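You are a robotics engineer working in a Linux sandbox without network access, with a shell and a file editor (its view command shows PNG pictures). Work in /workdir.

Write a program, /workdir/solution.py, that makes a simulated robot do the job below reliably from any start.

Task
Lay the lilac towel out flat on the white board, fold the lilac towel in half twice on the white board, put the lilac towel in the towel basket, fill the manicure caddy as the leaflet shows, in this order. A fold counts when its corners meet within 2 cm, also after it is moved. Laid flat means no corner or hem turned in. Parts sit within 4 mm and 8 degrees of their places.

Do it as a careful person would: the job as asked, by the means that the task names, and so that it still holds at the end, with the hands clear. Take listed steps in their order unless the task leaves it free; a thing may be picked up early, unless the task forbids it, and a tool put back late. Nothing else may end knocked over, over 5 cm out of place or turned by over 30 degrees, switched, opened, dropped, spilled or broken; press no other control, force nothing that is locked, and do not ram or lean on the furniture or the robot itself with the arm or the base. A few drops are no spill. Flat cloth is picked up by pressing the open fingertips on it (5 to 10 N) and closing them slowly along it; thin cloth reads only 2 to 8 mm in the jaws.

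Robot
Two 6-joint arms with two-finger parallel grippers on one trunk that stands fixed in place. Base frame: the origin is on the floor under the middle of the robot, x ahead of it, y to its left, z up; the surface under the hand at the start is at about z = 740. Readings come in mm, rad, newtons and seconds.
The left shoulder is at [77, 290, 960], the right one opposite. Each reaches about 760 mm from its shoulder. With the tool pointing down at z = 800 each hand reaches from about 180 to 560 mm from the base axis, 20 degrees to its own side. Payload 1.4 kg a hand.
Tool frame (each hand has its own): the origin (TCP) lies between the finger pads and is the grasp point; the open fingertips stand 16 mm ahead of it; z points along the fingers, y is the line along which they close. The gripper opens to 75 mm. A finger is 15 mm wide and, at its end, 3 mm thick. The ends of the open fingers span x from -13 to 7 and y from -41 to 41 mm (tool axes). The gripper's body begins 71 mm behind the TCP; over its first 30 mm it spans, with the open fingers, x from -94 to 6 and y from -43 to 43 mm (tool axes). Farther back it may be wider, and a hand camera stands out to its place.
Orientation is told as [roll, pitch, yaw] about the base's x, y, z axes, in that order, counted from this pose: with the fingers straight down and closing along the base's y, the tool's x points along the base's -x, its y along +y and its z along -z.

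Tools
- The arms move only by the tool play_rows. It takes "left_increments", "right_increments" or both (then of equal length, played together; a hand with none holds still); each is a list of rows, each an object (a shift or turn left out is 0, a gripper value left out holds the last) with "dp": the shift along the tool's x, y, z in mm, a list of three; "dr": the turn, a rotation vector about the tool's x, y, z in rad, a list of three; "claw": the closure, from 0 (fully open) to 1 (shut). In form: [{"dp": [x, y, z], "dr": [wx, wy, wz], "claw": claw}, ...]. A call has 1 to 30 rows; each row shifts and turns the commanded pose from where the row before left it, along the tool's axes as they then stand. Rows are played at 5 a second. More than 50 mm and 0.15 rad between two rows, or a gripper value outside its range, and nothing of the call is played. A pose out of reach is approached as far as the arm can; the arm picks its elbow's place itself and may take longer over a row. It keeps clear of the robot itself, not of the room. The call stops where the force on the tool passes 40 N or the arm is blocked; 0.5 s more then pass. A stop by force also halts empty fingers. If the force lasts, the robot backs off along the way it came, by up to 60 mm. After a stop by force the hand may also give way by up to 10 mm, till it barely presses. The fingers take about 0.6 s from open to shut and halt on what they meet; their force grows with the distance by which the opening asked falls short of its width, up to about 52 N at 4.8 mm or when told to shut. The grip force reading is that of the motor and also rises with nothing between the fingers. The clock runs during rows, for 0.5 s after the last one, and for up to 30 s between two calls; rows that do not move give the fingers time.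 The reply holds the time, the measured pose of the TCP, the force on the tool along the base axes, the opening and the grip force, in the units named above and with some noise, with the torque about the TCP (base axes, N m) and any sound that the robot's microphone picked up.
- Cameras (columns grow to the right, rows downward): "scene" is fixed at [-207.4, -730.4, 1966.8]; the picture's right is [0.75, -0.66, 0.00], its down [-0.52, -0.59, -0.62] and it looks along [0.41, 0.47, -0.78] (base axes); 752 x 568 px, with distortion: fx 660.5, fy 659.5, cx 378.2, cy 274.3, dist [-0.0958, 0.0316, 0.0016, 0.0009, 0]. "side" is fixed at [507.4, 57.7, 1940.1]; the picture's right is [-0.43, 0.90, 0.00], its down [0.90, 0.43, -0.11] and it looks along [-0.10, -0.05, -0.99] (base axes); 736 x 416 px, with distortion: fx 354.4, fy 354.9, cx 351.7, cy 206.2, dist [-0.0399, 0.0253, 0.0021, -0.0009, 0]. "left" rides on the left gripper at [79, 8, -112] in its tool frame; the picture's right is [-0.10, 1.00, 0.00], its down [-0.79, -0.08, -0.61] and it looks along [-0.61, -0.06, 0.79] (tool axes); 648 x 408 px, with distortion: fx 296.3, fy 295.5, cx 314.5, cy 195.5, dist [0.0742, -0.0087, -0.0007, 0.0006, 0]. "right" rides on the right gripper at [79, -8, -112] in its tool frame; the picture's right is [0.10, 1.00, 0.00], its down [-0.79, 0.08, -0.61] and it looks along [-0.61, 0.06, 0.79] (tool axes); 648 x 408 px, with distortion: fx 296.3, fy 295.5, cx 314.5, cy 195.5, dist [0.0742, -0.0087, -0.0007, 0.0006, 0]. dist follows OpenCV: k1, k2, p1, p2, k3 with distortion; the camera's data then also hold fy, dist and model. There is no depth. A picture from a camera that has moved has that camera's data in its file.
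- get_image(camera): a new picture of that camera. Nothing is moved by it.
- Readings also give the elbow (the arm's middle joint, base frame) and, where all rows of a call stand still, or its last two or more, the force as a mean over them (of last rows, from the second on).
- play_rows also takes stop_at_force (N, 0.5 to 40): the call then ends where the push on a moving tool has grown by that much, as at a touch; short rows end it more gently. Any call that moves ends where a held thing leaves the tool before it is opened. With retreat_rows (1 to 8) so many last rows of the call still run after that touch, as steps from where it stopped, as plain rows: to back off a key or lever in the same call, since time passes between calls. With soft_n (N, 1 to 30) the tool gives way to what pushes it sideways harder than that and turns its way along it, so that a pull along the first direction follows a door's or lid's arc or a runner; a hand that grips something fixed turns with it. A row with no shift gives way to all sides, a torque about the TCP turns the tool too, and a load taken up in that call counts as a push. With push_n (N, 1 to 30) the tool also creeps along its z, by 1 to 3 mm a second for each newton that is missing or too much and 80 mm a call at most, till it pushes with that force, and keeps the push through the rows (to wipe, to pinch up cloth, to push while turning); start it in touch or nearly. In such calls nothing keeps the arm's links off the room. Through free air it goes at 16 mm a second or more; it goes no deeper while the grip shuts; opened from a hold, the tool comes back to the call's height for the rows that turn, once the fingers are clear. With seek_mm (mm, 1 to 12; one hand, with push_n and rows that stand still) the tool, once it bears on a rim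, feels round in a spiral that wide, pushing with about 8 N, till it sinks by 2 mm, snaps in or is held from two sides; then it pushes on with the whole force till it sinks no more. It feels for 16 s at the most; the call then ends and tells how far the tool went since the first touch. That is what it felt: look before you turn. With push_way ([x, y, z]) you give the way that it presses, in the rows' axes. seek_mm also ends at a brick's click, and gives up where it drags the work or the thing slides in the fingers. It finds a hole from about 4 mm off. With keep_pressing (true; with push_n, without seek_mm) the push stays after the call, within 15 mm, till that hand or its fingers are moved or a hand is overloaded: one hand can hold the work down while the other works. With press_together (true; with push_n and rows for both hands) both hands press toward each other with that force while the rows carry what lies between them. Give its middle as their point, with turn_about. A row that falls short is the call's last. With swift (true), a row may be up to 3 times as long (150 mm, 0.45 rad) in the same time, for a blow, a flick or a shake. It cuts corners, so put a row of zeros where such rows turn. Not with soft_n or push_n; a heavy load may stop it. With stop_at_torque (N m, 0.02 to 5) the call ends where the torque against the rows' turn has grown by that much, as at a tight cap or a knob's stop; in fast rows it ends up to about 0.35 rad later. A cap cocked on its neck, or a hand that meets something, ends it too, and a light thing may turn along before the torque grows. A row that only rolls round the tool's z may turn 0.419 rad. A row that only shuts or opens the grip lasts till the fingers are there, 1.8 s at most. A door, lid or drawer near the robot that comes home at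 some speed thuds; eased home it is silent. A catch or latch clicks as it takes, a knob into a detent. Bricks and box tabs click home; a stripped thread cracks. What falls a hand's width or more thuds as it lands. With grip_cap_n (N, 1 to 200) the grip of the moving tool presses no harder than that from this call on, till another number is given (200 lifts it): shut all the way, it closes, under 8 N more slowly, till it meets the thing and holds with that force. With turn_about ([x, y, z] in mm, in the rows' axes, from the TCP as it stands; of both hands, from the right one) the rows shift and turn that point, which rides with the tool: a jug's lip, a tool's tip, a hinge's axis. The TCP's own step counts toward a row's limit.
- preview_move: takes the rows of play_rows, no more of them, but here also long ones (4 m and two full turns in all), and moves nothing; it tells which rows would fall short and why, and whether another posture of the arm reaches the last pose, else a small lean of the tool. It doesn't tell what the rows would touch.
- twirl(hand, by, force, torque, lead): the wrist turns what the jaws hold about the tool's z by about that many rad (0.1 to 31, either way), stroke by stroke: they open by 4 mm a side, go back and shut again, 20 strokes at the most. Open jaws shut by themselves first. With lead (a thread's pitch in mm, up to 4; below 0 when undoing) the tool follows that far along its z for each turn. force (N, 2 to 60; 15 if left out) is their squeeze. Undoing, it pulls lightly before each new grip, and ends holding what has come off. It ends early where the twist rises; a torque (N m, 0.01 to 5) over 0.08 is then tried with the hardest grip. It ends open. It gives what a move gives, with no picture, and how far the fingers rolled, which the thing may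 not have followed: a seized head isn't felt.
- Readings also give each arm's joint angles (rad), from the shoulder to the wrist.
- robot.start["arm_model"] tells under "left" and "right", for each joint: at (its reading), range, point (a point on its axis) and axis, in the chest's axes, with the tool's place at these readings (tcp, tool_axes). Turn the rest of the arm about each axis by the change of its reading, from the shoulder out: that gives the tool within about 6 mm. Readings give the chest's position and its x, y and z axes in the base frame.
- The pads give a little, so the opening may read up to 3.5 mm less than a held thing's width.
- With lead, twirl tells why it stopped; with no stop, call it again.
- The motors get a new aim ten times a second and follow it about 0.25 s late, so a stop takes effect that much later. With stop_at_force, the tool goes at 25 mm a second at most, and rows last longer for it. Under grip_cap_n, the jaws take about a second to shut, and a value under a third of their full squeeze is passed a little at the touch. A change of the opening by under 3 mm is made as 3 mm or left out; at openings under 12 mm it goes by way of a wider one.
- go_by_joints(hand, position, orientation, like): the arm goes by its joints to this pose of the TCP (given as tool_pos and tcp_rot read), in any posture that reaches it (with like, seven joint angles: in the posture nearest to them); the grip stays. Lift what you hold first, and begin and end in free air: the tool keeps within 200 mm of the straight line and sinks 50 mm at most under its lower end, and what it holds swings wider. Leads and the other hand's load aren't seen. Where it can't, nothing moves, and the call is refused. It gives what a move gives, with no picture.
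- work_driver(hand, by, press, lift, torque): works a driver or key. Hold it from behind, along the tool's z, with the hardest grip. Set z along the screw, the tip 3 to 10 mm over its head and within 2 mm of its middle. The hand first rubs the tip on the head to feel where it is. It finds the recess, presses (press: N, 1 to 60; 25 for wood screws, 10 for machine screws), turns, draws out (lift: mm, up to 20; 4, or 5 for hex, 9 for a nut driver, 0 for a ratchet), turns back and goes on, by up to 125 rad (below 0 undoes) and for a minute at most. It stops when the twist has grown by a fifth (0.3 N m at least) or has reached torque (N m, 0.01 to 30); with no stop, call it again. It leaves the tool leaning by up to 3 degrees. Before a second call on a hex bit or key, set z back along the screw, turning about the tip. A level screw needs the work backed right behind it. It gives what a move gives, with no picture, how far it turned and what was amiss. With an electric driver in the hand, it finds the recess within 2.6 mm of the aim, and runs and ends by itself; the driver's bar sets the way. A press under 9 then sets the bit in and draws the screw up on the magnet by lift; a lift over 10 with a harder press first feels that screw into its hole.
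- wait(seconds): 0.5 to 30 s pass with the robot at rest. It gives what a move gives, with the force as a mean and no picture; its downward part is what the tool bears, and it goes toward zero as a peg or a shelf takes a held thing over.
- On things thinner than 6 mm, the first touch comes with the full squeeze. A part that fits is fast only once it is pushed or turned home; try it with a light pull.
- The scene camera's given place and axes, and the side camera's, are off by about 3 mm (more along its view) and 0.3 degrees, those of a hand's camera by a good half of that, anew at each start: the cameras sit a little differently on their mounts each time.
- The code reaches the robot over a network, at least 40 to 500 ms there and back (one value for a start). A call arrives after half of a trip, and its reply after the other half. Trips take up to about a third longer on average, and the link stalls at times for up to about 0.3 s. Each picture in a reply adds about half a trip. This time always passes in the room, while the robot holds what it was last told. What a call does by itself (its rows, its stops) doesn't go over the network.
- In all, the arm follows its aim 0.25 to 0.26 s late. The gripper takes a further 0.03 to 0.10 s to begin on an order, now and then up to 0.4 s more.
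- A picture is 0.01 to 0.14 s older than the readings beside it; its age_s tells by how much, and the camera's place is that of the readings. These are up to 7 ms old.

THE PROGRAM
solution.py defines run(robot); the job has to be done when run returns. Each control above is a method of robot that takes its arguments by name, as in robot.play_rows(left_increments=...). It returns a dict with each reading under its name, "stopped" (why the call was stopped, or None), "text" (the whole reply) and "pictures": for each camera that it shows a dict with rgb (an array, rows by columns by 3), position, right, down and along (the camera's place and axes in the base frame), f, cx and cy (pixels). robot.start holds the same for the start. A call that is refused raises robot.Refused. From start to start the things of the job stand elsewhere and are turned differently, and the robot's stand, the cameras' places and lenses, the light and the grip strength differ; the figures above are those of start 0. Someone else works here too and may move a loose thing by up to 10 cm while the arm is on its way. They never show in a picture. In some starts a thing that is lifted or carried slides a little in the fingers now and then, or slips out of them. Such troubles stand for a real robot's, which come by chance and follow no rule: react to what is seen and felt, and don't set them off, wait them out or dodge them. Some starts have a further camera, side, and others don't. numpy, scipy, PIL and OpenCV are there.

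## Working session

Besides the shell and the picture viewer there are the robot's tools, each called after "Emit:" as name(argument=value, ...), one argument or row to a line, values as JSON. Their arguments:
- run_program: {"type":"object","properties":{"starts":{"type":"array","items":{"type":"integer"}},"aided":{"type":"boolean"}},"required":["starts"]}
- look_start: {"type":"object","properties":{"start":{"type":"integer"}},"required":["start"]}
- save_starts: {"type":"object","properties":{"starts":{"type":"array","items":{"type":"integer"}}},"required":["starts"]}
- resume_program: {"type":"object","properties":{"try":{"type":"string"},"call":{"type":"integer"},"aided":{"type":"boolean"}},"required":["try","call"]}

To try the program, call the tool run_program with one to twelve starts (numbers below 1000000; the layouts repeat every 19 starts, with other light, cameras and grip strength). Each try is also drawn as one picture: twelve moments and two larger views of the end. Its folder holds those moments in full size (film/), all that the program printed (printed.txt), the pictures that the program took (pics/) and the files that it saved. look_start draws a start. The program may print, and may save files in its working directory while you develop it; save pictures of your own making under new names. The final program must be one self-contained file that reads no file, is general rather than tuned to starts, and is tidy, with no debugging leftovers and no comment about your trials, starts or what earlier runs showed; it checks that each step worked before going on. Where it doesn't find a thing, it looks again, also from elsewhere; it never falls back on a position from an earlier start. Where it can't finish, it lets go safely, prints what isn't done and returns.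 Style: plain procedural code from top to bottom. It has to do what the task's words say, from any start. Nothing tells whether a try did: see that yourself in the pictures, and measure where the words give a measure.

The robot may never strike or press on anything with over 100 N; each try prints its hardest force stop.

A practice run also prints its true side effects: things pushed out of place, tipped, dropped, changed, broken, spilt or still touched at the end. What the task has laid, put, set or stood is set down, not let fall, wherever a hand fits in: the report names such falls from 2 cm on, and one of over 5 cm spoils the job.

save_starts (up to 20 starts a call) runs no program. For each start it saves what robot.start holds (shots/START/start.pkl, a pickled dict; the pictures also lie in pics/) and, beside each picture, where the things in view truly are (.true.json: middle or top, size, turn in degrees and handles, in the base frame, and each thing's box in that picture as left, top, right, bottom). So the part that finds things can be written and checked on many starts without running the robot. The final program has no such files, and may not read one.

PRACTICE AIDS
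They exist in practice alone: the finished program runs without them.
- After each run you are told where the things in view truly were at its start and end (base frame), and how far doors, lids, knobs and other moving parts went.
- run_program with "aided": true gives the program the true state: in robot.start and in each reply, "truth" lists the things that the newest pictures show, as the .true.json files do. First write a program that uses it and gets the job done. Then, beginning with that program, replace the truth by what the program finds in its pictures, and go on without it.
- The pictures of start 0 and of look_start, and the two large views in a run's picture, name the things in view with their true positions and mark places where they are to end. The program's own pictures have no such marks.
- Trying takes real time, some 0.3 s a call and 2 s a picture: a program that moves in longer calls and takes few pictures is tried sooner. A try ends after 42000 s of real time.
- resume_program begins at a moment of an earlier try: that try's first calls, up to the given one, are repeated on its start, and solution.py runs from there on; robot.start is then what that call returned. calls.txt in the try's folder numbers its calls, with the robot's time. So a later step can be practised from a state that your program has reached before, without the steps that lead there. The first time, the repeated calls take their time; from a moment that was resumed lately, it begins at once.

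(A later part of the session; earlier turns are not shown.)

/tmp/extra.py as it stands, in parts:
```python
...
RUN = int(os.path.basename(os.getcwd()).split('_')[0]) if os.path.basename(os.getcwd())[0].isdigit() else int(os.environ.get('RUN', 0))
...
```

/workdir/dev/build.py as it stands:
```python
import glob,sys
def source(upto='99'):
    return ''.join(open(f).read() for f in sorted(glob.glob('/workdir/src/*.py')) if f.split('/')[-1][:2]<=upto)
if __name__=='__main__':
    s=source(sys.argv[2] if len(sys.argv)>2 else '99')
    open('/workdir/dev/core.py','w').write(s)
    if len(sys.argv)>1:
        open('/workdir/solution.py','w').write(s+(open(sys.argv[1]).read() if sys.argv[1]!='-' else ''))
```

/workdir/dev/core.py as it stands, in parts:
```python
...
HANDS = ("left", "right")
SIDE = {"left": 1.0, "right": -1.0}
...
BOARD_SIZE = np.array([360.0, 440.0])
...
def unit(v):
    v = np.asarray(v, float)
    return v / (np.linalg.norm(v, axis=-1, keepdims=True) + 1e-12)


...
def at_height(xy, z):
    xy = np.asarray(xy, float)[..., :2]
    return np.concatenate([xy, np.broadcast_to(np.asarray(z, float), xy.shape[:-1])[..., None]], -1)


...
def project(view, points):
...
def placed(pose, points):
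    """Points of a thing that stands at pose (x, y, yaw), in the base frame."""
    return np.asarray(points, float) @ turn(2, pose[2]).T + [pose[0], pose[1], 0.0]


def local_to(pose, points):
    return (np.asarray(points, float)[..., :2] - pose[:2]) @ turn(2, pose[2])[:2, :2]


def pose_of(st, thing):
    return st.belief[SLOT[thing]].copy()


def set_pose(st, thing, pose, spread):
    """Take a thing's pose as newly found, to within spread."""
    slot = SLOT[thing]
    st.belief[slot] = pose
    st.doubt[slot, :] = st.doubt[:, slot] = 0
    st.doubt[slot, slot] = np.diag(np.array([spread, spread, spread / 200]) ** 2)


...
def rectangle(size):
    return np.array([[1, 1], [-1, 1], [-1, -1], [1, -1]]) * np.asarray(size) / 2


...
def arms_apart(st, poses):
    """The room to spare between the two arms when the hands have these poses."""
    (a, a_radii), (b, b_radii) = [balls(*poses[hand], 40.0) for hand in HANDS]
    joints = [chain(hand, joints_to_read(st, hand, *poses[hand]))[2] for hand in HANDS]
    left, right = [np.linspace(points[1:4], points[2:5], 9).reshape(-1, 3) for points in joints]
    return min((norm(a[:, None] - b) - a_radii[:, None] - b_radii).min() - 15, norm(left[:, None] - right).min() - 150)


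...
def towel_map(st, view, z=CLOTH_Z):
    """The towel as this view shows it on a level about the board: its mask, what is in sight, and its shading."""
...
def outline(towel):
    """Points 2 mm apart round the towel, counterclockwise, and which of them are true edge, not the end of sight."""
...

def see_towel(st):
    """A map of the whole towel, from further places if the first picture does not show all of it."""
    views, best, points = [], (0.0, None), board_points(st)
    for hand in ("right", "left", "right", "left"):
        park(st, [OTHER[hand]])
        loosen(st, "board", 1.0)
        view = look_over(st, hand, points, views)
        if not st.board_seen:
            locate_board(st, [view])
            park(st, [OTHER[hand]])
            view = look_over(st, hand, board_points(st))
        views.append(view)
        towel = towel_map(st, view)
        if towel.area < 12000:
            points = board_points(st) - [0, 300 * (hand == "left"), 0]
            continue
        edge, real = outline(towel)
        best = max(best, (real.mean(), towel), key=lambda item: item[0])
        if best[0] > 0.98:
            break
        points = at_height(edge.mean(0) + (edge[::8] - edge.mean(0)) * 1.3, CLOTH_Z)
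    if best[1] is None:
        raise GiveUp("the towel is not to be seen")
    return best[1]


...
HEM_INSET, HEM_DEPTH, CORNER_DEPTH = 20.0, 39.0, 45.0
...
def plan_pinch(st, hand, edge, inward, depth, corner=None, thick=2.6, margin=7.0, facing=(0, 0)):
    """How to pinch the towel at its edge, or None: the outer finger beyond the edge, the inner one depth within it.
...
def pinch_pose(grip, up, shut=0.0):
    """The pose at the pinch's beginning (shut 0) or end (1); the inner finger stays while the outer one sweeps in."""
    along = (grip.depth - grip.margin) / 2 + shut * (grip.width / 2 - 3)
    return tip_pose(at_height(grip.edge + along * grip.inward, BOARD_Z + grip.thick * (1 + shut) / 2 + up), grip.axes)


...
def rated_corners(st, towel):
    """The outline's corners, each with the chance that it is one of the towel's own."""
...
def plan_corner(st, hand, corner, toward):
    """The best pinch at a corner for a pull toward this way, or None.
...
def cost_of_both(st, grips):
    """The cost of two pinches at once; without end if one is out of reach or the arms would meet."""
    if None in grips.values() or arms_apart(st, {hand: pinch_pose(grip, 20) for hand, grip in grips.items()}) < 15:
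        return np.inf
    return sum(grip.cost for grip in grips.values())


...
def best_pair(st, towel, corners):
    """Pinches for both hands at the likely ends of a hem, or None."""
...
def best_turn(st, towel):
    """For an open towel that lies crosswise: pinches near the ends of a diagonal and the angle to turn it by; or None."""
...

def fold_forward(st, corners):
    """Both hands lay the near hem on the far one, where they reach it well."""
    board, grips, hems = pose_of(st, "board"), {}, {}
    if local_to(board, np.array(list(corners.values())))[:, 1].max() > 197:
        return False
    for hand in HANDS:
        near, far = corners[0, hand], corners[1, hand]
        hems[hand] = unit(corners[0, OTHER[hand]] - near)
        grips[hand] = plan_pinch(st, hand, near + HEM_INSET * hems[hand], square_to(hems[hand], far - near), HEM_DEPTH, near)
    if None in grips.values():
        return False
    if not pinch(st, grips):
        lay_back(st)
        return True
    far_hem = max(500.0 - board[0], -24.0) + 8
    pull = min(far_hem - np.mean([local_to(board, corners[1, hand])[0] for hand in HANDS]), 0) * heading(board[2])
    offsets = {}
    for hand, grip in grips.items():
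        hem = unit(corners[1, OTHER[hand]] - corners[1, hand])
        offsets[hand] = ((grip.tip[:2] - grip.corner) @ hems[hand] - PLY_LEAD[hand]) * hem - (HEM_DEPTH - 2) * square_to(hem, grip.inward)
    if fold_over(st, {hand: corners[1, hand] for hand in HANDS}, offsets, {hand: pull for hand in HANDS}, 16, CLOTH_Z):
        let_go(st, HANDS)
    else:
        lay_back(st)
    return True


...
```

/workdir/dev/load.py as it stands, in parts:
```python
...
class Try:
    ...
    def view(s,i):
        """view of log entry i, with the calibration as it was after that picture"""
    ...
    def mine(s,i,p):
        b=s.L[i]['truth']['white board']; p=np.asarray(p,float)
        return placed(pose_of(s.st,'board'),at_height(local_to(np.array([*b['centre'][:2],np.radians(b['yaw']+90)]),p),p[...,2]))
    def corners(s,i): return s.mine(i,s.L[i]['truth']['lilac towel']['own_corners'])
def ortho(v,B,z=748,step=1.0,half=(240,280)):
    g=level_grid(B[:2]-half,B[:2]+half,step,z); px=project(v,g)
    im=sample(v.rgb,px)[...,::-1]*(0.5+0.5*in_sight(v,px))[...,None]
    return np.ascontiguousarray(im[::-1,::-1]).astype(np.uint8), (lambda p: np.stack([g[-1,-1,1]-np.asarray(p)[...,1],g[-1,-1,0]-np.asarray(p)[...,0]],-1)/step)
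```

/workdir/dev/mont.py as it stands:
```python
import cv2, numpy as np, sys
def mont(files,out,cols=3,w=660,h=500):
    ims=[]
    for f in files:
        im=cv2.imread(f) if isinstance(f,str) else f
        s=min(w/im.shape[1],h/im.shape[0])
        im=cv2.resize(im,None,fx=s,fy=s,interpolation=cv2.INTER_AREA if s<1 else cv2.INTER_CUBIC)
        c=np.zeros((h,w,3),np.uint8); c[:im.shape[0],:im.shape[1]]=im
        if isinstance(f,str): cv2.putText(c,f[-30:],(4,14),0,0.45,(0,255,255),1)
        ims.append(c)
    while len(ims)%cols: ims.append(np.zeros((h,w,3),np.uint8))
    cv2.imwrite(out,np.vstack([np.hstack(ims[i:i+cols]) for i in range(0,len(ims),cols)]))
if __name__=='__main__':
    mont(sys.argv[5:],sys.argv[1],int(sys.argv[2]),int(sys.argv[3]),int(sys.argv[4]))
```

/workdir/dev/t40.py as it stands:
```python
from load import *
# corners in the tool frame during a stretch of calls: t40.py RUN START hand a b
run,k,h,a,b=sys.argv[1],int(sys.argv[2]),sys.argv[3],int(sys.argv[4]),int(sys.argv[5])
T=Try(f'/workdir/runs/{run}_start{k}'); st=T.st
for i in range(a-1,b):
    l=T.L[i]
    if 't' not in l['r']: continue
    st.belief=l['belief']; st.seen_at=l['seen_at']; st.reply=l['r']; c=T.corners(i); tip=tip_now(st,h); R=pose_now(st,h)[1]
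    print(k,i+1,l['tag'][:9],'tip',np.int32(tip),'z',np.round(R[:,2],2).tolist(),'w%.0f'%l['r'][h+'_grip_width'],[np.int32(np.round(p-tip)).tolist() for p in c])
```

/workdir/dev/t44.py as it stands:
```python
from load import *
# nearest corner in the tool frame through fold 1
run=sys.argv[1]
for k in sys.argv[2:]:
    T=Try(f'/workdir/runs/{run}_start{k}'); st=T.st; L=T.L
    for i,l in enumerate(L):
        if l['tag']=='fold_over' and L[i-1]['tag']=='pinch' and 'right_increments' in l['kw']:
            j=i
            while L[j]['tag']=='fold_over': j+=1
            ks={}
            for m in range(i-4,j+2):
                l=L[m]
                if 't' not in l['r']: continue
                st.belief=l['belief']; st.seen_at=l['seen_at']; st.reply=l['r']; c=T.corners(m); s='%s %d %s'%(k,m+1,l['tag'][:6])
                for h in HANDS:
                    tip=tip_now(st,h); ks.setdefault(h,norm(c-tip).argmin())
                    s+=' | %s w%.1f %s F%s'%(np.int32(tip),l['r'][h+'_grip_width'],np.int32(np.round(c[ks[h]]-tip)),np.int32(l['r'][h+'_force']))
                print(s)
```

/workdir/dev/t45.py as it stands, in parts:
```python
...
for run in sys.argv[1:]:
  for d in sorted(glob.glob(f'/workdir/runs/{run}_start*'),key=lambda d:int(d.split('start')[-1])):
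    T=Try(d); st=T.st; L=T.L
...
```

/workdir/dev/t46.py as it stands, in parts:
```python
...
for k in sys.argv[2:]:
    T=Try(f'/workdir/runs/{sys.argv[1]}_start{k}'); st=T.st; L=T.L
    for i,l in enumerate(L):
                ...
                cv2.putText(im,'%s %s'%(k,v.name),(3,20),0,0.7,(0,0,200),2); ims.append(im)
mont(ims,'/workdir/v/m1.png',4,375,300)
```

```bash
cd /workdir/dev; python3 t40.py 015 76 right 153 161 | cut -c4-; echo; python3 t40.py 015 79 right 163 171| cut -c4-; echo; python3 t40.py 015 93 right 156 164| cut -c4-; echo; python3 t40.py 015 80 right 143 151| cut -c4-;  echo; python3 t40.py 015 83 right 122 130| cut -c4-; python3 t44.py 015 91
```

```text
153 pinch tip [ 454 -180  756] z [0.19, 0.14, -0.97] w62 [[9, -18, 7], [-3, -19, -9], [-10, -4, -3], [16, 0, 10]]
154 pinch tip [ 452 -180  750] z [0.19, 0.14, -0.97] w62 [[12, -17, 13], [0, -19, -2], [-8, -4, 2], [19, 2, 14]]
155 pinch tip [ 464 -154  752] z [0.21, 0.15, -0.97] w9 [[15, -13, 29], [2, -4, -1], [-23, -29, 6], [17, -7, 18]]
156 pinch tip [ 464 -155  778] z [0.19, 0.14, -0.97] w9 [[14, -13, 26], [0, -4, -3], [-25, -31, -11], [16, -7, 16]]
157 put_away tip [491 -57 973] z [0.3, 0.2, -0.93] w9 [[13, -14, 27], [3, -4, -3], [61, -85, -205], [16, -7, 17]]
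158 put_away tip [ 526 -451  981] z [0.26, -0.19, -0.95] w9 [[-10, -11, 26], [-2, 2, -3], [5, -55, -216], [-3, -18, 16]]
159 put_away tip [ 396 -448  769] z [0.18, -0.17, -0.97] w9 [[-9, -8, 28], [-3, 5, -2], [46, -77, -18], [-3, -15, 16]]
160 put_away tip [ 395 -447  767] z [0.18, -0.16, -0.97] w45 [[-27, -11, 24], [-18, 6, -6], [48, -78, -16], [-11, -18, 14]]
161 put_away tip [ 395 -445  846] z [0.17, -0.16, -0.97] w45 [[-47, 10, -92], [-52, 13, -98], [48, -80, -95], [-29, -3, -76]]

163 pinch tip [ 495 -209  755] z [0.16, 0.17, -0.97] w62 [[36, -20, 8], [33, -9, -1], [34, -6, -7], [34, -2, 15]]
164 pinch tip [ 493 -212  747] z [0.15, 0.16, -0.98] w62 [[36, -15, 21], [35, -6, 7], [36, -3, 0], [34, 4, 26]]
165 pinch tip [ 496 -185  753] z [0.15, 0.18, -0.97] w7 [[27, -13, 39], [32, -12, 14], [23, -28, -6], [21, -8, 37]]
166 pinch tip [ 495 -185  780] z [0.15, 0.18, -0.97] w7 [[26, -12, 37], [30, -10, 12], [31, -36, -32], [20, -7, 34]]
167 put_away tip [503 -86 978] z [0.33, 0.24, -0.91] w7 [[20, -14, 39], [29, -11, 15], [51, -134, -170], [15, -10, 36]]
168 put_away tip [ 563 -455  981] z [0.34, -0.23, -0.91] w7 [[-17, -22, 35], [-10, -26, 11], [-26, -73, -199], [-12, -19, 33]]
169 put_away tip [ 440 -444  772] z [0.19, -0.18, -0.97] w7 [[-11, -21, 37], [-7, -24, 13], [44, -92, -23], [-6, -18, 35]]
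170 put_away tip [ 435 -443  768] z [0.18, -0.17, -0.97] w45 [[-26, -23, 22], [-23, -20, 0], [50, -94, -20], [-20, -23, 23]]
171 put_away tip [ 436 -443  847] z [0.18, -0.17, -0.97] w45 [[-42, -20, -94], [-33, -13, -99], [48, -94, -98], [-31, -24, -84]]

156 pinch tip [483 -83 754] z [0.13, 0.19, -0.97] w62 [[42, -12, 8], [41, -14, -1], [39, -14, -7], [39, -1, 16]]
157 pinch tip [482 -85 748] z [0.13, 0.18, -0.97] w62 [[42, -9, 16], [42, -11, 5], [40, -12, -1], [37, 3, 26]]
158 pinch tip [482 -57 753] z [0.13, 0.19, -0.97] w10 [[45, -11, 34], [31, -19, -2], [33, -7, -2], [31, -8, 41]]
159 pinch tip [480 -59 779] z [0.13, 0.19, -0.97] w9 [[43, -11, 32], [21, -22, 2], [26, -14, -3], [29, -6, 39]]
160 put_away tip [475  38 969] z [0.37, 0.37, -0.85] w9 [[33, -16, 36], [20, -21, -1], [23, -15, -4], [17, -14, 41]]
161 put_away tip [ 431 -296  985] z [0.18, -0.16, -0.97] w8 [[-10, -46, 27], [-21, -18, -1], [-14, -24, -4], [-6, -34, 36]]
162 put_away tip [ 300 -292  769] z [0.18, -0.16, -0.97] w8 [[-9, -47, 28], [-20, -18, 1], [-13, -24, -3], [-4, -35, 36]]
163 put_away tip [ 299 -292  768] z [0.17, -0.16, -0.97] w45 [[-30, -43, 17], [-33, -26, -5], [-29, -34, -20], [-22, -38, 29]]
164 put_away tip [ 298 -293  849] z [0.18, -0.17, -0.97] w45 [[-41, -39, -85], [-44, -32, -96], [-30, -40, -102], [-32, -37, -76]]

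143 pinch tip [508 -77 756] z [0.14, 0.2, -0.97] w62 [[18, -19, 1], [22, -14, -3], [21, -13, -9], [20, 0, 20]]
144 pinch tip [505 -79 748] z [0.13, 0.19, -0.97] w62 [[18, -16, 10], [22, -12, 5], [21, -11, -1], [21, 4, 26]]
145 pinch tip [506 -45 757] z [0.14, 0.22, -0.97] w9 [[17, -7, 11], [21, -7, 8], [18, -6, 4], [21, -6, 34]]
146 pinch tip [505 -47 783] z [0.12, 0.2, -0.97] w9 [[15, -6, 8], [18, -5, 5], [16, -4, 1], [19, -4, 31]]
147 put_away tip [500  51 974] z [0.44, 0.42, -0.79] w9 [[10, -8, 9], [15, -7, 7], [14, -5, 3], [6, -12, 32]]
148 put_away tip [454 100 978] z [0.39, 0.42, -0.82] w9 [[10, -8, 9], [15, -7, 7], [13, -5, 3], [8, -13, 32]]
149 put_away tip [461 -18 773] z [0.15, 0.22, -0.96] w9 [[13, -4, 9], [17, -4, 6], [15, -3, 2], [18, -4, 32]]
150 put_away tip [458 -21 768] z [0.14, 0.2, -0.97] w46 [[14, -24, 18], [19, -21, 7], [19, -21, 1], [18, -3, 38]]
151 put_away tip [458 -21 846] z [0.14, 0.2, -0.97] w46 [[4, -49, -80], [18, -44, -95], [31, -38, -98], [16, -33, -69]]

122 pinch tip [ 477 -108  755] z [0.13, 0.19, -0.97] w62 [[38, -15, 6], [44, -16, 1], [44, -17, -6], [33, -5, 15]]
123 pinch tip [ 473 -109  747] z [0.12, 0.19, -0.97] w62 [[38, -12, 19], [44, -14, 10], [45, -16, 2], [33, -2, 26]]
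124 pinch tip [462 -78 755] z [0.08, 0.21, -0.97] w12 [[34, -11, 40], [40, -18, 8], [36, -9, -2], [27, -7, 41]]
125 pinch tip [458 -79 781] z [0.12, 0.2, -0.97] w12 [[32, -11, 38], [39, -18, 6], [34, -9, -5], [25, -6, 38]]
126 put_away tip [456  18 977] z [0.31, 0.32, -0.9] w12 [[22, -16, 41], [35, -18, 10], [33, -8, 0], [15, -10, 40]]
127 put_away tip [445  49 977] z [0.3, 0.32, -0.9] w12 [[22, -17, 41], [35, -19, 10], [34, -9, -1], [16, -11, 40]]
128 put_away tip [447 -70 768] z [0.15, 0.21, -0.97] w12 [[30, -11, 40], [38, -17, 8], [34, -8, -4], [24, -5, 40]]
129 put_away tip [446 -72 766] z [0.14, 0.2, -0.97] w45 [[29, -19, 40], [38, -29, 12], [37, -28, -4], [27, -5, 44]]
130 put_away tip [445 -73 843] z [0.13, 0.2, -0.97] w45 [[35, -49, -81], [42, -55, -89], [40, -55, -95], [35, -36, -73]]
91 126 pinch | [378 162 749] w46.4 [-16  17   0] F[-1  0  1] | [ 392 -162  750] w45.6 [-16 -16  -2] F[0 0 1]
91 127 pinch | [377 162 746] w46.4 [-16  17   2] F[0 0 7] | [ 389 -164  745] w45.6 [-15 -14   2] F[1 0 5]
91 128 pinch | [403 164 748] w4.2 [-2 13  6] F[-3  1  5] | [ 417 -161  746] w5.3 [ -2 -13   2] F[-4  0  4]
91 129 pinch | [407 162 779] w4.0 [-1 13  3] F[0 0 0] | [ 416 -160  777] w5.1 [  0 -13   1] F[0 0 0]
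91 130 fold_o | [368 157 833] w4.0 [-1 13  3] F[-2  0  0] | [ 380 -158  835] w4.9 [ -1 -14   1] F[-1 -1  0]
91 133 fold_o | [471 159 779] w4.0 [-1 12  4] F[-1  0  0] | [ 485 -159  779] w4.9 [  0 -13   2] F[-2  0  0]
91 136 fold_o | [482 160 769] w4.0 [-1 13  2] F[-3  0  0] | [ 494 -155  771] w4.9 [ -1 -14   1] F[-2  0  0]
91 137 fold_o | [483 161 770] w4.0 [-2 12  2] F[ 0 -1  0] | [ 495 -155  769] w4.9 [ -1 -14   0] F[-2  0  0]
91 138 fold_o | [479 161 767] w4.0 [-1 13  2] F[2 0 0] | [ 495 -155  769] w4.9 [ -2 -14   0] F[-2  0  1]
91 139 fold_o | [482 160 763] w4.0 [-2 13  2] F[0 0 0] | [ 496 -155  764] w4.9 [ -1 -14   1] F[0 0 0]
91 140 fold_f | [482 161 762] w39.5 [-8 17  9] F[0 0 0] | [ 495 -155  761] w39.9 [ -4 -16  16] F[-1  0  0]
91 141 fold_f | [482 160 839] w39.5 [-14  19 -73] F[ 0  0 -1] | [ 494 -155  840] w39.9 [ -4 -16 -62] F[0 0 0]
```

```bash
cd /workdir/dev; cat > t47.py <<'E'
from load import *
# ortho views of the towel after a given step: t47.py RUN tag [starts]
run,tag=sys.argv[1:3]; ims=[]
ds=[f'/workdir/runs/{run}_start{k}' for k in sys.argv[3:]] or sorted(glob.glob(f'/workdir/runs/{run}_start*'))
for d in ds:
    T=Try(d); st=T.st; L=T.L
    for i,l in enumerate(L):
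        if l['tag']=='see_towel' and L[i-1]['tag']==tag:
            j=[m for m in T.shots if m>i]
            if not j: continue
            j=j[0]; v=T.view(j); c=T.corners(j); m=c.mean(0)[:2]
            m=m+([-50,0] if tag=='fold_forward' else [-55,80])
            im,f=ortho(v,m,755,1.0,(110,210) if tag=='fold_forward' else (110,135))
            g=im.astype(np.float32); g=np.clip((g-np.median(g[80:140,100:170].reshape(-1,3),0))*1.8+150,0,255).astype(np.uint8)
            for p in c: cv2.circle(g,tuple(np.int32(f(p))),1,(0,160,0),-1)
            cv2.putText(g,'%d #%d'%(T.k,j+1),(3,210),0,0.5,(0,0,200),1); ims.append(g)
h,w=ims[0].shape[:2]; mont(ims,'/workdir/v/m1.png',3 if tag=='fold_forward' else 5,w,h)
E
python3 t47.py 015 fold_forward
```

```text
(no output)
```

View /workdir/v/m1.png

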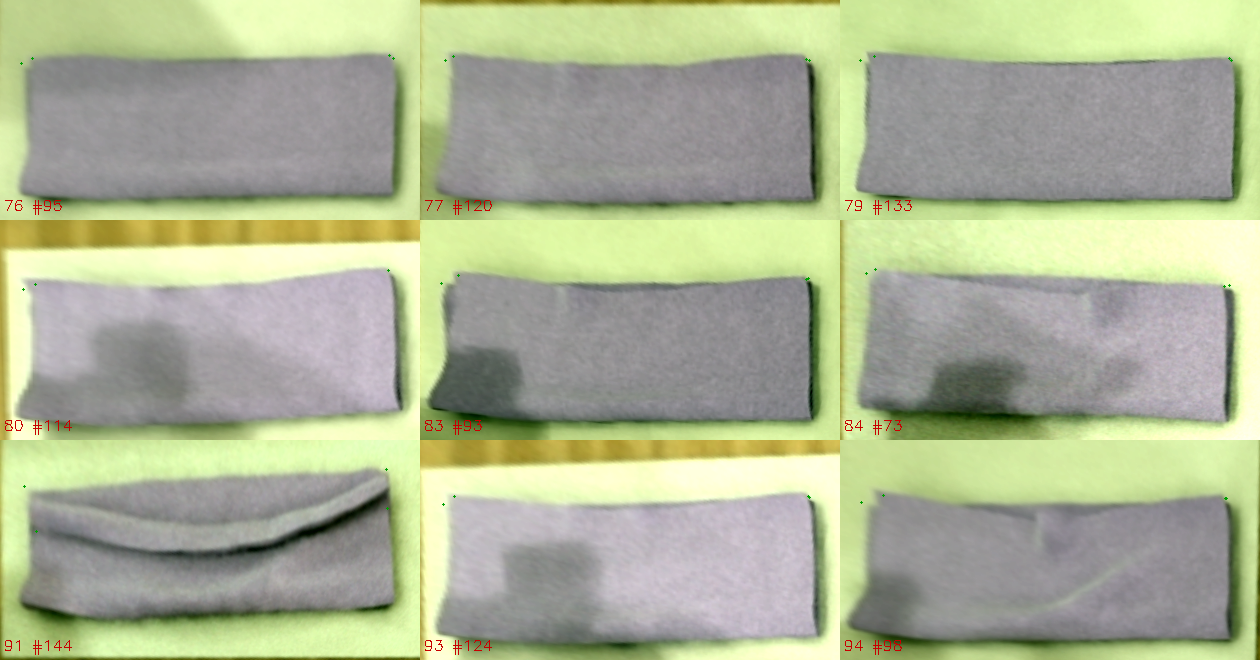

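```bash
cd /workdir/dev; cat > t48.py <<'E'
from load import *
ims=[]
for k,n in [a.split(':') for a in sys.argv[2:]]:
    T=Try(f'/workdir/runs/{sys.argv[1]}_start{k}'); st=T.st
    for j in [m for m in T.shots if int(n.split('-')[0])<=m+1<=int(n.split('-')[-1])]:
        v=T.view(j); im=v.rgb[:,:,::-1].copy(); B=pose_of(st,'board'); tb=T.L[j]['truth']['white board']
        for p in placed(B,at_height(np.concatenate([np.linspace(a,b,20) for a,b in zip(rectangle(BOARD_SIZE),np.roll(rectangle(BOARD_SIZE),-1,0))]),745)): cv2.circle(im,tuple(np.int32(project(v,p))),2,(255,0,0),-1)
        tw=towel_map(st,v); e,real=outline(tw)
        for p,r in zip(e[::3],real[::3]): cv2.circle(im,tuple(np.int32(project(v,at_height(p,748)))),1,(0,200,0) if r else (0,0,255),-1)
        cv2.putText(im,'%s #%d'%(k,j+1),(3,24),0,0.8,(0,0,200),2); ims.append(im)
        print(k,j+1,v.name,np.round(B[:2]-tb['centre'][:2]),'%.1f'%(np.degrees(B[2])-90-tb['yaw']),np.round(v.place))
mont(ims,'/workdir/v/m1.png',4,372,234)
E
python3 t48.py 015 86:90-122 82:38-70
```

```text
86 93 right [ 5. -1.] 0.3 [ 246. -400. 1249.]
86 96 left [ 5. -2.] 0.2 [ 382.  172. 1143.]
86 99 right [39. 39.] 90.0 [  22. -149. 1200.]
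86 101 right [47. 50.] 90.1 [ 361. -345. 1113.]
86 104 left [48. 48.] 90.4 [ 338.  482. 1125.]
86 106 left [48. 48.] 90.4 [228. 143. 933.]
86 107 right [48. 48.] 90.4 [ 459. -135.  915.]
86 119 right [48. 48.] 90.1 [ 344. -312. 1070.]
86 122 left [47. 46.] 90.3 [ 370.  355. 1287.]
82 41 right [-1. -6.] -0.1 [ 241. -444. 1164.]
82 44 left [-2. -6.] -0.2 [ 340.  410. 1080.]
82 47 right [-2. -5.] -0.1 [ 273.   49. 1090.]
82 50 left [-2. -5.] -0.1 [ 100.  166. 1085.]
82 52 left [-2. -5.] -0.1 [261. 188. 944.]
82 53 right [-2. -5.] -0.1 [ 281. -230.  936.]
82 70 right [-1. -4.] -0.2 [ 286. -496. 1179.]
```

View /workdir/v/m1.png

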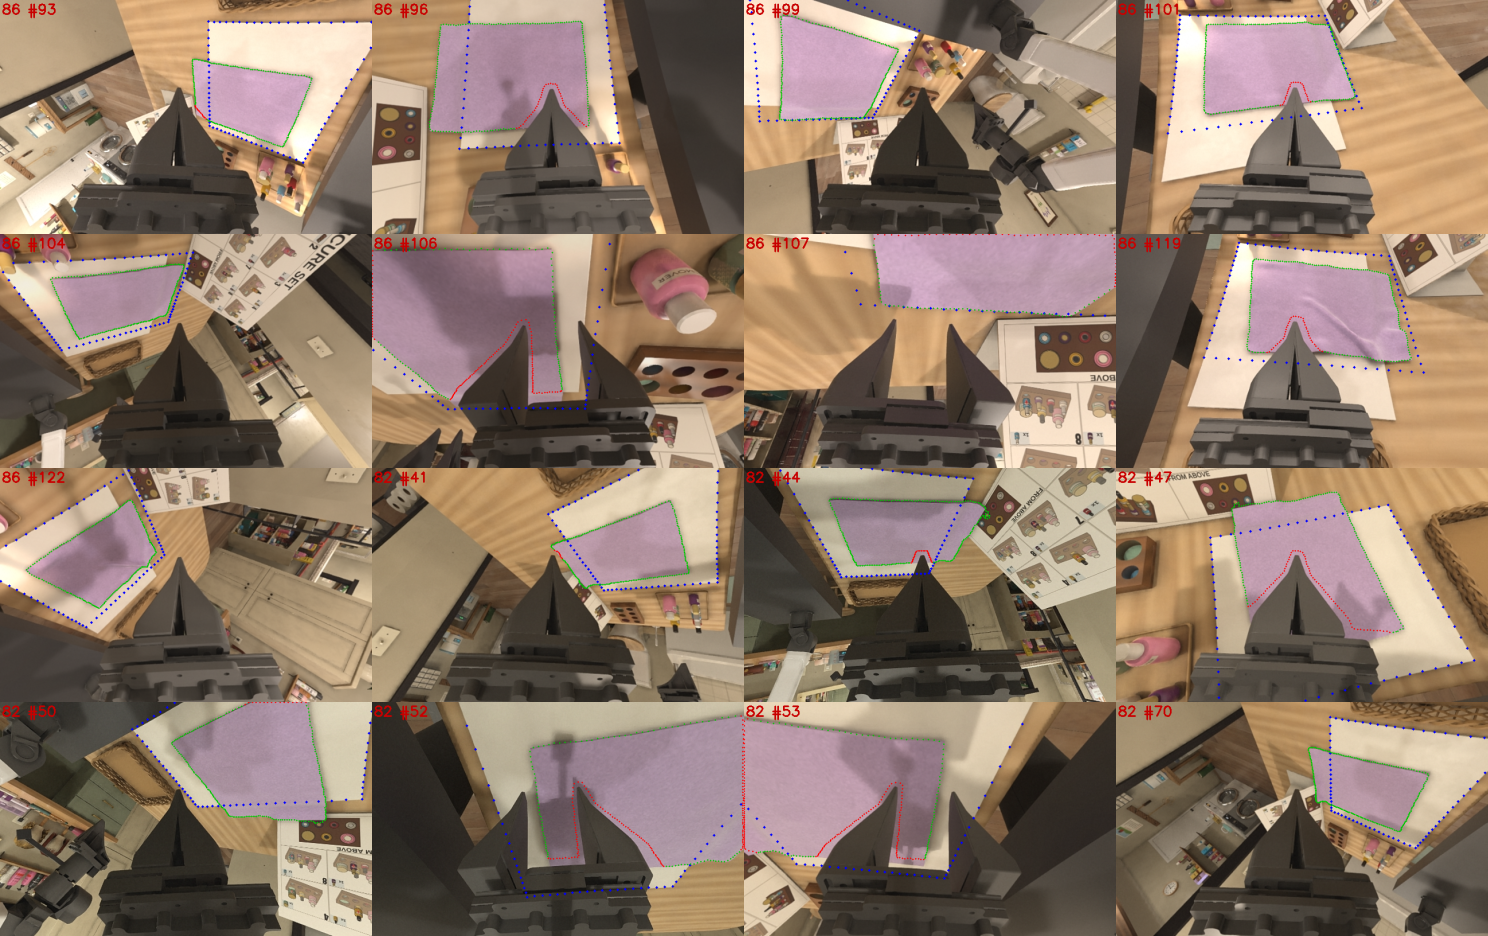

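```bash
cd /workdir; sed -n 95,299p src/30_cam.py
```

```text
    return view


def look(st, name):
    return make_view(st, name, st.robot.get_image(camera=name)["pictures"][name])


def project(view, points):
    local = (np.asarray(points, float) - view.place) @ view.axes
    depth = np.maximum(local[..., 2], 1.0)
    x, y = local[..., 0] / depth, local[..., 1] / depth
    k1, k2, p1, p2, k3 = view.dist
    r2 = np.minimum(x * x + y * y, 2.2)
    gain = 1 + r2 * (k1 + r2 * (k2 + r2 * k3))
    u = view.lens[0, 0] * (x * gain + 2 * p1 * x * y + p2 * (r2 + 2 * x * x)) + view.lens[0, 2]
    v = view.lens[1, 1] * (y * gain + p1 * (r2 + 2 * y * y) + 2 * p2 * x * y) + view.lens[1, 2]
    return np.clip(np.stack([u, v], -1), -5000, 5000)


def rays(view, pixels):
    pixels = np.asarray(pixels, float)
    flat = cv2.undistortPointsIter(pixels.reshape(-1, 1, 2), view.lens, view.dist, None, None, (3, 20, 1e-7))
    return (at_height(flat.reshape(-1, 2), 1.0) @ view.axes.T).reshape(pixels.shape[:-1] + (3,))


def on_level(view, pixels, z):
    way = rays(view, pixels)
    return view.place + way * ((z - view.place[2]) / way[..., 2])[..., None]


def sample(image, pixels):
    """The image's values at these pixels; zero outside the picture."""
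    flat = pixels.reshape(-1, 2).astype(np.float32)
    rows = -(-len(flat) // 1024)
    grid = np.resize(flat, (rows, 1024, 2))
    values = cv2.remap(image.astype(np.float32), grid[..., 0], grid[..., 1], cv2.INTER_LINEAR)
    return values.reshape((-1,) + image.shape[2:])[:len(flat)].reshape(pixels.shape[:-1] + image.shape[2:])


def in_sight(view, pixels):
    return sample(view.free, pixels) > 0.99


def level_grid(low, high, step, z):
    """Points on a level; the first index runs along x, the second along y."""
    x, y = np.meshgrid(np.arange(low[0], high[0], step), np.arange(low[1], high[1], step), indexing="ij")
    return np.stack([x, y, np.full_like(x, z)], -1)


def placed(pose, points):
    """Points of a thing that stands at pose (x, y, yaw), in the base frame."""
    return np.asarray(points, float) @ turn(2, pose[2]).T + [pose[0], pose[1], 0.0]


def local_to(pose, points):
    return (np.asarray(points, float)[..., :2] - pose[:2]) @ turn(2, pose[2])[:2, :2]


def pose_of(st, thing):
    return st.belief[SLOT[thing]].copy()


def set_pose(st, thing, pose, spread):
    """Take a thing's pose as newly found, to within spread."""
    slot = SLOT[thing]
    st.belief[slot] = pose
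    st.doubt[slot, :] = st.doubt[:, slot] = 0
    st.doubt[slot, slot] = np.diag(np.array([spread, spread, spread / 200]) ** 2)


def loosen(st, thing, spread):
    st.doubt[SLOT[thing], SLOT[thing]] += np.diag(np.array([spread, spread, spread / 200]) ** 2)


def register(st, view, thing, find_edges, reaches, least):
    """Fit the calibration and the thing's pose to its edges in a hand's picture.

    find_edges(view, pose, reach) gives points of the thing, the pixels where its edges were found within
    reach of them, and the edges' normals. Returns the view as corrected, or None if they do not fit.
    """
    hand = view.name
    play = np.arange(SLOT[hand].stop - 6, SLOT[hand].stop)
    kept = np.ones(len(st.belief))
    kept[play] = 0.8 * np.exp(-norm(view.q - st.seen_at[hand]) / 0.8)
    prior, doubt = st.belief * kept, st.doubt * np.outer(kept, kept)
    doubt[play, play] += ARM_SIGMA[17:] ** 2 * (1 - kept[play] ** 2)
    seen_before, st.seen_at[hand] = st.seen_at[hand], view.q
    used = np.r_[SLOT[hand], SLOT[thing]]
    steps = np.r_[ARM_SIGMA, 1.0, 1.0, 0.005] * 0.01
    belief, trust = prior.copy(), np.linalg.inv(doubt)

    def pixels(guess, points):
        return project(seat_camera(st, view, guess), placed(guess[SLOT[thing]], points))

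    for reach in reaches:
        points, found, normals = find_edges(seat_camera(st, view, belief), belief[SLOT[thing]], reach)
        if len(points) < least:
            st.seen_at[hand] = seen_before
            return None
        now = pixels(belief, points)
        slope = np.zeros((len(points), len(belief)))
        for index, step in zip(used, steps):
            slope[:, index] = ((pixels(belief + step * (np.arange(len(belief)) == index), points) - now) * normals).sum(1) / step
        miss = ((found - now) * normals).sum(1)
        change = np.zeros(len(belief))
        for scale in (reach, reach / 2, reach / 4, reach / 6):
            left = miss - slope @ change
            weight = 1 / (1 + (left / max(scale, 0.6)) ** 2) ** 2 * min(1.0, 25 / len(points)) / 0.5 ** 2
            gained = trust + slope.T @ (slope * weight[:, None])
            change = np.linalg.solve(gained, slope.T @ (weight * miss) + trust @ (prior - belief))
        belief += change
    fits = np.abs(miss - slope @ change) < 1.2
    if fits.sum() < least or fits.mean() < 0.6 or (belief - prior) @ trust @ (belief - prior) > 45:
        st.seen_at[hand] = seen_before
        return None
    st.belief, st.doubt = belief, np.linalg.inv(gained)
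    return seat_camera(st, view)


def edge_profiles(view, points, along, outward, reach):
    """Lines of pixels across a modelled edge, running outward: middles, normals, offsets and pixels."""
    middle = project(view, points)
    way = unit(project(view, points + along) - middle)
    normals = np.stack([-way[:, 1], way[:, 0]], -1)
    normals *= np.sign(((project(view, points + outward) - middle) * normals).sum(1))[:, None]
    offsets = np.arange(-reach - 3, reach + 3.1, 0.5)
    return middle, normals, offsets, middle[:, None] + offsets[None, :, None] * normals[:, None]


def step_offset(profiles, offsets, best, span):
    """Where each profile makes its step, within the window of span samples that starts at best."""
    window = np.take_along_axis(profiles, best[:, None] + np.arange(span + 1), 1)
    share = np.clip((window - window[:, :1]) / (window[:, -1:] - window[:, :1] + 1e-9), 0, 1)
    return offsets[best + span] - 0.5 * (share.sum(1) - 0.5)


# ---------------------------------------------------------------- the white board

def warmth(colours):
    """Low on the board and the towel, high on wood."""
    return np.log((colours[..., 0] + 1e-3) / (colours[..., 2] + 1e-3))


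def rectangle(size):
    return np.array([[1, 1], [-1, 1], [-1, -1], [1, -1]]) * np.asarray(size) / 2


def board_edges(view, pose, reach):
    corners = at_height(rectangle(BOARD_SIZE), BOARD_Z)
    points = np.concatenate([np.linspace(a, b, 70)[1:-1] for a, b in zip(corners, np.roll(corners, -1, 0))])
    along = np.repeat(unit(np.roll(corners, -1, 0) - corners), 68, 0) @ turn(2, pose[2]).T
    middle, normals, offsets, lines = edge_profiles(view, placed(pose, points), along, np.cross(along, UP), reach)
    colours, free = sample(view.soft, lines), in_sight(view, lines)
    warm, blue, span = warmth(colours), colours[..., 2], 12
    rise = warm[:, span:] - warm[:, :-span]
    rise *= free[:, span:] & free[:, :-span] & (blue[:, :-span] > np.maximum(85, 1.15 * blue[:, span:]))
    rise *= (warm[:, :-span] < 0.5) & (colours[:, :-span, 1] > 0.97 * blue[:, :-span]) & (colours[:, span:, 0] > 60)
    best, good = rise.argmax(1), rise.max(1) > 0.25
    offset = step_offset(blue, offsets, best, span)
    return points[good], (middle + offset[:, None] * normals)[good], normals[good]


def best_rectangle(score, grid, size, bands, yaws):
    """The pose of a rectangle that best fits a map. bands: (from, to, weight), by distance outside its outline."""
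    step = grid[1, 0, 0] - grid[0, 0, 0]
    half = int((norm(size) / 2 + 30) / step)
    offsets = level_grid([-half * step] * 2, [(half + 0.5) * step] * 2, step, 0.0)
    best = (-np.inf, None)
    for yaw in yaws:
        outside = (np.abs(local_to(np.array([0, 0, yaw]), offsets)) - np.asarray(size) / 2).max(-1)
        kernel = np.zeros(outside.shape, np.float32)
        for low, high, weight in bands:
            band = (outside >= low) & (outside < high)
            kernel[band] = weight / band.sum()
        fit = cv2.filter2D(score.astype(np.float32), -1, kernel, borderType=cv2.BORDER_CONSTANT)
        cell = np.unravel_index(fit.argmax(), fit.shape)
        best = max(best, (fit[cell], np.r_[grid[cell][:2], yaw]), key=lambda item: item[0])
    return best


def find_board(st, views):
    """Search these views for the board; True if it is there."""
    grid = level_grid((100, -520), (900, 520), 5.0, BOARD_Z)
    votes, count = np.zeros(grid.shape[:2]), np.zeros(grid.shape[:2])
    for view in views:
        pixels = project(view, grid)
        colours, free = sample(view.soft, pixels), in_sight(view, pixels)
        warm, light = warmth(colours), colours[..., 0] > 0.45 * np.percentile(view.soft[..., 0], 97)
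        vote = free * light * np.clip((0.47 - warm) / 0.08, -1, 1)
        votes, count = votes + vote, count + np.abs(vote)
    fit, pose = best_rectangle(votes / np.maximum(count, 1), grid, BOARD_SIZE, ((-35, -5, 1), (5, 30, -1)),
                               np.radians(np.arange(-90, 90, 3)))
    if fit > 0.7:
        set_pose(st, "board", pose, 10.0)
    return fit > 0.7


def look_at_board(st, hand):
    """A picture by this hand, its camera's pose corrected by the board's edges where they show."""
    view = look(st, hand)
    fitted = register(st, view, "board", board_edges, (28, 12, 5, 3), 40)
    st.board_seen = fitted is not None
    return fitted or view
```

```bash
cd /workdir/dev; python3 build.py; cat > t49.py <<'E'
from load import *
B=[(480,-68),(405,-27),(408,53),(531,-79),(387,80),(368,-22),(480,90),(369,31),(376,-59),(527,2)]
T=Try('/workdir/runs/015_start82'); st=T.st; T.view(T.shots[5]); st.grips={}
def corner(p,a,b): return SimpleNamespace(place=p,sides=np.array([a,b]),inward=unit(a+b),like=1.0,sure=1.0)
for b in B:
    set_pose(st,'board',[*b,0],1); s='%s'%(b,)
    for near in (225,245):
        x0=max(near,min(b[0]-183,680-366)); y=np.clip(-b[1],-50,50)+b[1]
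        s+=' || x0 %d'%x0
        for side in (1,-1):
            n,f=np.array([x0,y+137*side]),np.array([x0+366,y+137*side]); X,Y=np.array([1.,0]),np.array([0,-1.*side])
            cn,cf=corner(n,X,Y),corner(f,-X,Y)
            for l,r in ((cf,cn),(cn,cf)):
                g={'left':plan_corner(st,'left',l,r.place-l.place),'right':plan_corner(st,'right',r,l.place-r.place)}
                if None in g.values(): s+=' '+''.join(h[0] if v is None else '-' for h,v in g.items())+'     '
                else: s+=' %.1f/%3d'%(sum(v.cost for v in g.values()),arms_apart(st,{h:pinch_pose(v,20) for h,v in g.items()}))
        for sense in (1,-1):
            m=np.array([x0+183,y]); g={h:plan_pinch(st,h,m+SIDE[h]*np.array([sense*130,137]),np.array([0,-SIDE[h]]),HEM_DEPTH) for h in HANDS}
            s+=' T%.1f'%cost_of_both(st,g)
    print(s)
E
python3 t49.py
```

```text
(480, -68) || x0 297 0.8/-72 -r      l-      0.8/-73 T0.3 T0.3 || x0 297 0.8/-72 -r      l-      0.8/-73 T0.3 T0.3
(405, -27) || x0 225 -r      lr      l-      l-      T0.3 T0.3 || x0 245 1.3/-94 -r      l-      1.3/-80 T0.4 T0.3
(408, 53) || x0 225 -r      -r      l-      l-      T0.3 T0.3 || x0 245 1.3/-87 -r      l-      1.0/-76 T0.3 T0.3
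(531, -79) || x0 314 0.9/-76 -r      l-      1.0/-75 T0.4 T0.3 || x0 314 0.9/-76 -r      l-      1.0/-75 T0.4 T0.3
(387, 80) || x0 225 -r      -r      l-      l-      T0.5 T0.3 || x0 245 lr      -r      l-      1.0/-73 T0.6 T0.3
(368, -22) || x0 225 lr      lr      l-      lr      T0.7 T0.7 || x0 245 l-      -r      l-      -r      T0.7 T0.7
(480, 90) || x0 297 1.0/-63 -r      l-      0.8/-63 T0.3 T0.4 || x0 297 1.0/-63 -r      l-      0.8/-63 T0.3 T0.4
(369, 31) || x0 225 lr      -r      l-      l-      T0.7 T0.3 || x0 245 l-      -r      l-      1.0/-76 T0.7 T0.3
(376, -59) || x0 225 -r      lr      l-      l-      T0.6 T0.6 || x0 245 l-      -r      l-      -r      T0.6 T0.6
(527, 2) || x0 314 0.8/-84 -r      l-      0.8/-82 T0.4 T0.4 || x0 314 0.8/-84 -r      l-      0.8/-82 T0.4 T0.4
```

```bash
cd /workdir/dev; cat > t50.py <<'E'
from load import *
import core
for k,n in [a.split(':') for a in sys.argv[2:]]:
    T=Try(f'/workdir/runs/{sys.argv[1]}_start{k}'); st=T.st; v=T.view(int(n)-1); st.grips={}; tw=towel_map(st,v); B=pose_of(st,'board')
    print(k,n,'board',B,'area',tw.area/100300)
    cs=rated_corners(st,tw)
    for c in cs: print('  ',np.round(c.place),np.round(local_to(B,c.place)),'like %.2f'%c.like)
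    pp=core.plan_pinch
    def spy(st,hand,edge,inward,*a,**kw):
        r=pp(st,hand,edge,inward,*a,**kw); print('      plan',hand,np.round(edge),np.round(inward,1),None if r is None else round(r.cost,2)); return r
    core.plan_pinch=spy
    print(' turn',best_turn(st,tw) is not None); print(' pair',best_pair(st,tw,cs) is not None)
    core.plan_pinch=pp
E
python3 t50.py 015 82:70 82:91 85:146 85:54
```

```text
82 70 board [366.6 -26.4   0. ] area 1.0423529411764705
   [ 270. -150.] [ -98. -122.] like 0.77
   [ 639. -133.] [ 271. -111.] like 0.43
   [625. 178.] [261. 200.] like 0.03
   [254. 128.] [-110.  156.] like 0.64
      plan left [572. 156.] [ 0. -1.] None
      plan right [ 323. -128.] [-0.  1.] 0.0
      plan left [312. 145.] [ 0. -1.] 0.0
      plan right [ 583. -118.] [-0.  1.] None
 turn False
      plan left [254. 128.] [ 0.8 -0.7] 0.0
      plan left [255. 108.] [1.  0.1] 0.1
      plan right [ 270. -150.] [0.7 0.7] 0.0
      plan right [ 269. -130.] [1.  0.1] 0.0
 pair True
82 91 board [366.9 -27.    0. ] area 1.0339780658025923
   [ 259. -151.] [-110. -122.] like 0.95
   [ 621. -134.] [ 252. -111.] like 0.87
   [622. 164.] [258. 188.] like 0.01
   [248. 130.] [-116.  158.] like 0.61
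      plan left [564. 147.] [ 0. -1.] None
      plan right [ 312. -134.] [-0.  1.] 0.0
      plan left [304. 140.] [ 0. -1.] 0.05
      plan right [ 572. -127.] [-0.  1.] None
 turn False
      plan left [248. 130.] [ 0.7 -0.7] None
      plan left [249. 110.] [1. 0.] 0.1
      plan right [ 259. -151.] [0.7 0.7] 0.0
      plan right [ 258. -131.] [1. 0.] 0.0
 pair True
85 146 board [358.2  32.1   0. ] area 1.028753738783649
   [ 268. -154.] [ -96. -184.] like 0.84
   [ 546. -149.] [ 182. -186.] like 0.66
   [534. 226.] [182. 189.] like 0.62
   [256. 214.] [-97. 185.] like 0.17
 turn False
      plan left [534. 226.] [-0.6 -0.8] None
      plan left [535. 206.] [-1. -0.] None
      plan right [ 546. -149.] [-0.7  0.7] 0.0
      plan right [ 545. -129.] [-1. -0.] 0.0
      plan left [256. 214.] [ 0.7 -0.7] None
      plan right [ 268. -154.] [0.7 0.7] 0.0
      plan right [ 267. -134.] [1. 0.] 0.0
 pair False
85 54 board [360.8  32.3   0. ] area 0.9232701894317049
   [ 394. -214.] [  25. -248.] like 0.29
   [ 629. -192.] [ 260. -234.] like 0.70
   [620. 159.] [263. 117.] like 0.43
   [377. 137.] [ 20. 104.] like 0.10
 turn False
      plan left [620. 159.] [-0.7 -0.7] None
      plan left [621. 139.] [-1.  -0.1] None
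      plan right [ 629. -192.] [-0.7  0.7] None
      plan right [ 629. -172.] [-1.  0.] None
 pair False
```

```bash
cd /workdir/dev; cat states.py | head -30; cat > t51.py <<'E'
from load import *
# ortho views at given calls: t51.py RUN k:n ...
ims=[]
for k,n in [a.split(':') for a in sys.argv[2:]]:
    T=Try(f'/workdir/runs/{sys.argv[1]}_start{k}'); st=T.st
    for j in map(int,n.split(',')):
        v=T.view(j-1); im,f=ortho(v,pose_of(st,'board'),748,1.7,(250,255))
        for p in T.corners(j-1): cv2.circle(im,tuple(np.int32(f(p))),2,(0,160,0),-1)
        cv2.putText(im,'%s #%d'%(k,j),(3,16),0,0.5,(0,0,200),1); ims.append(im)
mont(ims,'/workdir/v/m1.png',5,300,294)
E
python3 t51.py 015 79:51,71,91,110 76:53,73 77:76,96 80:72 82:175
```

```text
from load import *
# states.py RUN N [starts...] : the towel at each survey
run=sys.argv[1]; ims=[]; n=int(sys.argv[2]); only=[int(a) for a in sys.argv[3:]]
for d in sorted(glob.glob(f'/workdir/runs/{run}_start*'),key=lambda d:int(d.split('start')[-1])):
    T=Try(d); row=[]
    if only and T.k not in only: continue
    for i in T.shots:
        l=T.L[i]
        if l['kw']['camera'] in HANDS and l['tag'].startswith('see_towel') and not (i+1<len(T.L) and T.L[i+1]['tag'].startswith('see_towel')):
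            v=T.view(i); im,to=ortho(v,pose_of(T.st,'board'),step=2.0)
            for m,p in enumerate(T.corners(i)): u=tuple(np.int32(to(p))); cv2.circle(im,u,2,(0,200,0),1); cv2.putText(im,str(m),u,0,0.5,(0,100,0),2)
            cv2.putText(im,'%d #%d'%(T.k,i+1),(3,14),0,0.5,(0,0,200),1); row.append(im)
    ims+=(row[1:]+[np.zeros((10,10,3),np.uint8)]*n)[:n]
mont(ims,'/workdir/v/m1.png',n,int(os.environ.get('W',190)),int(int(os.environ.get('W',190))*0.857))
```

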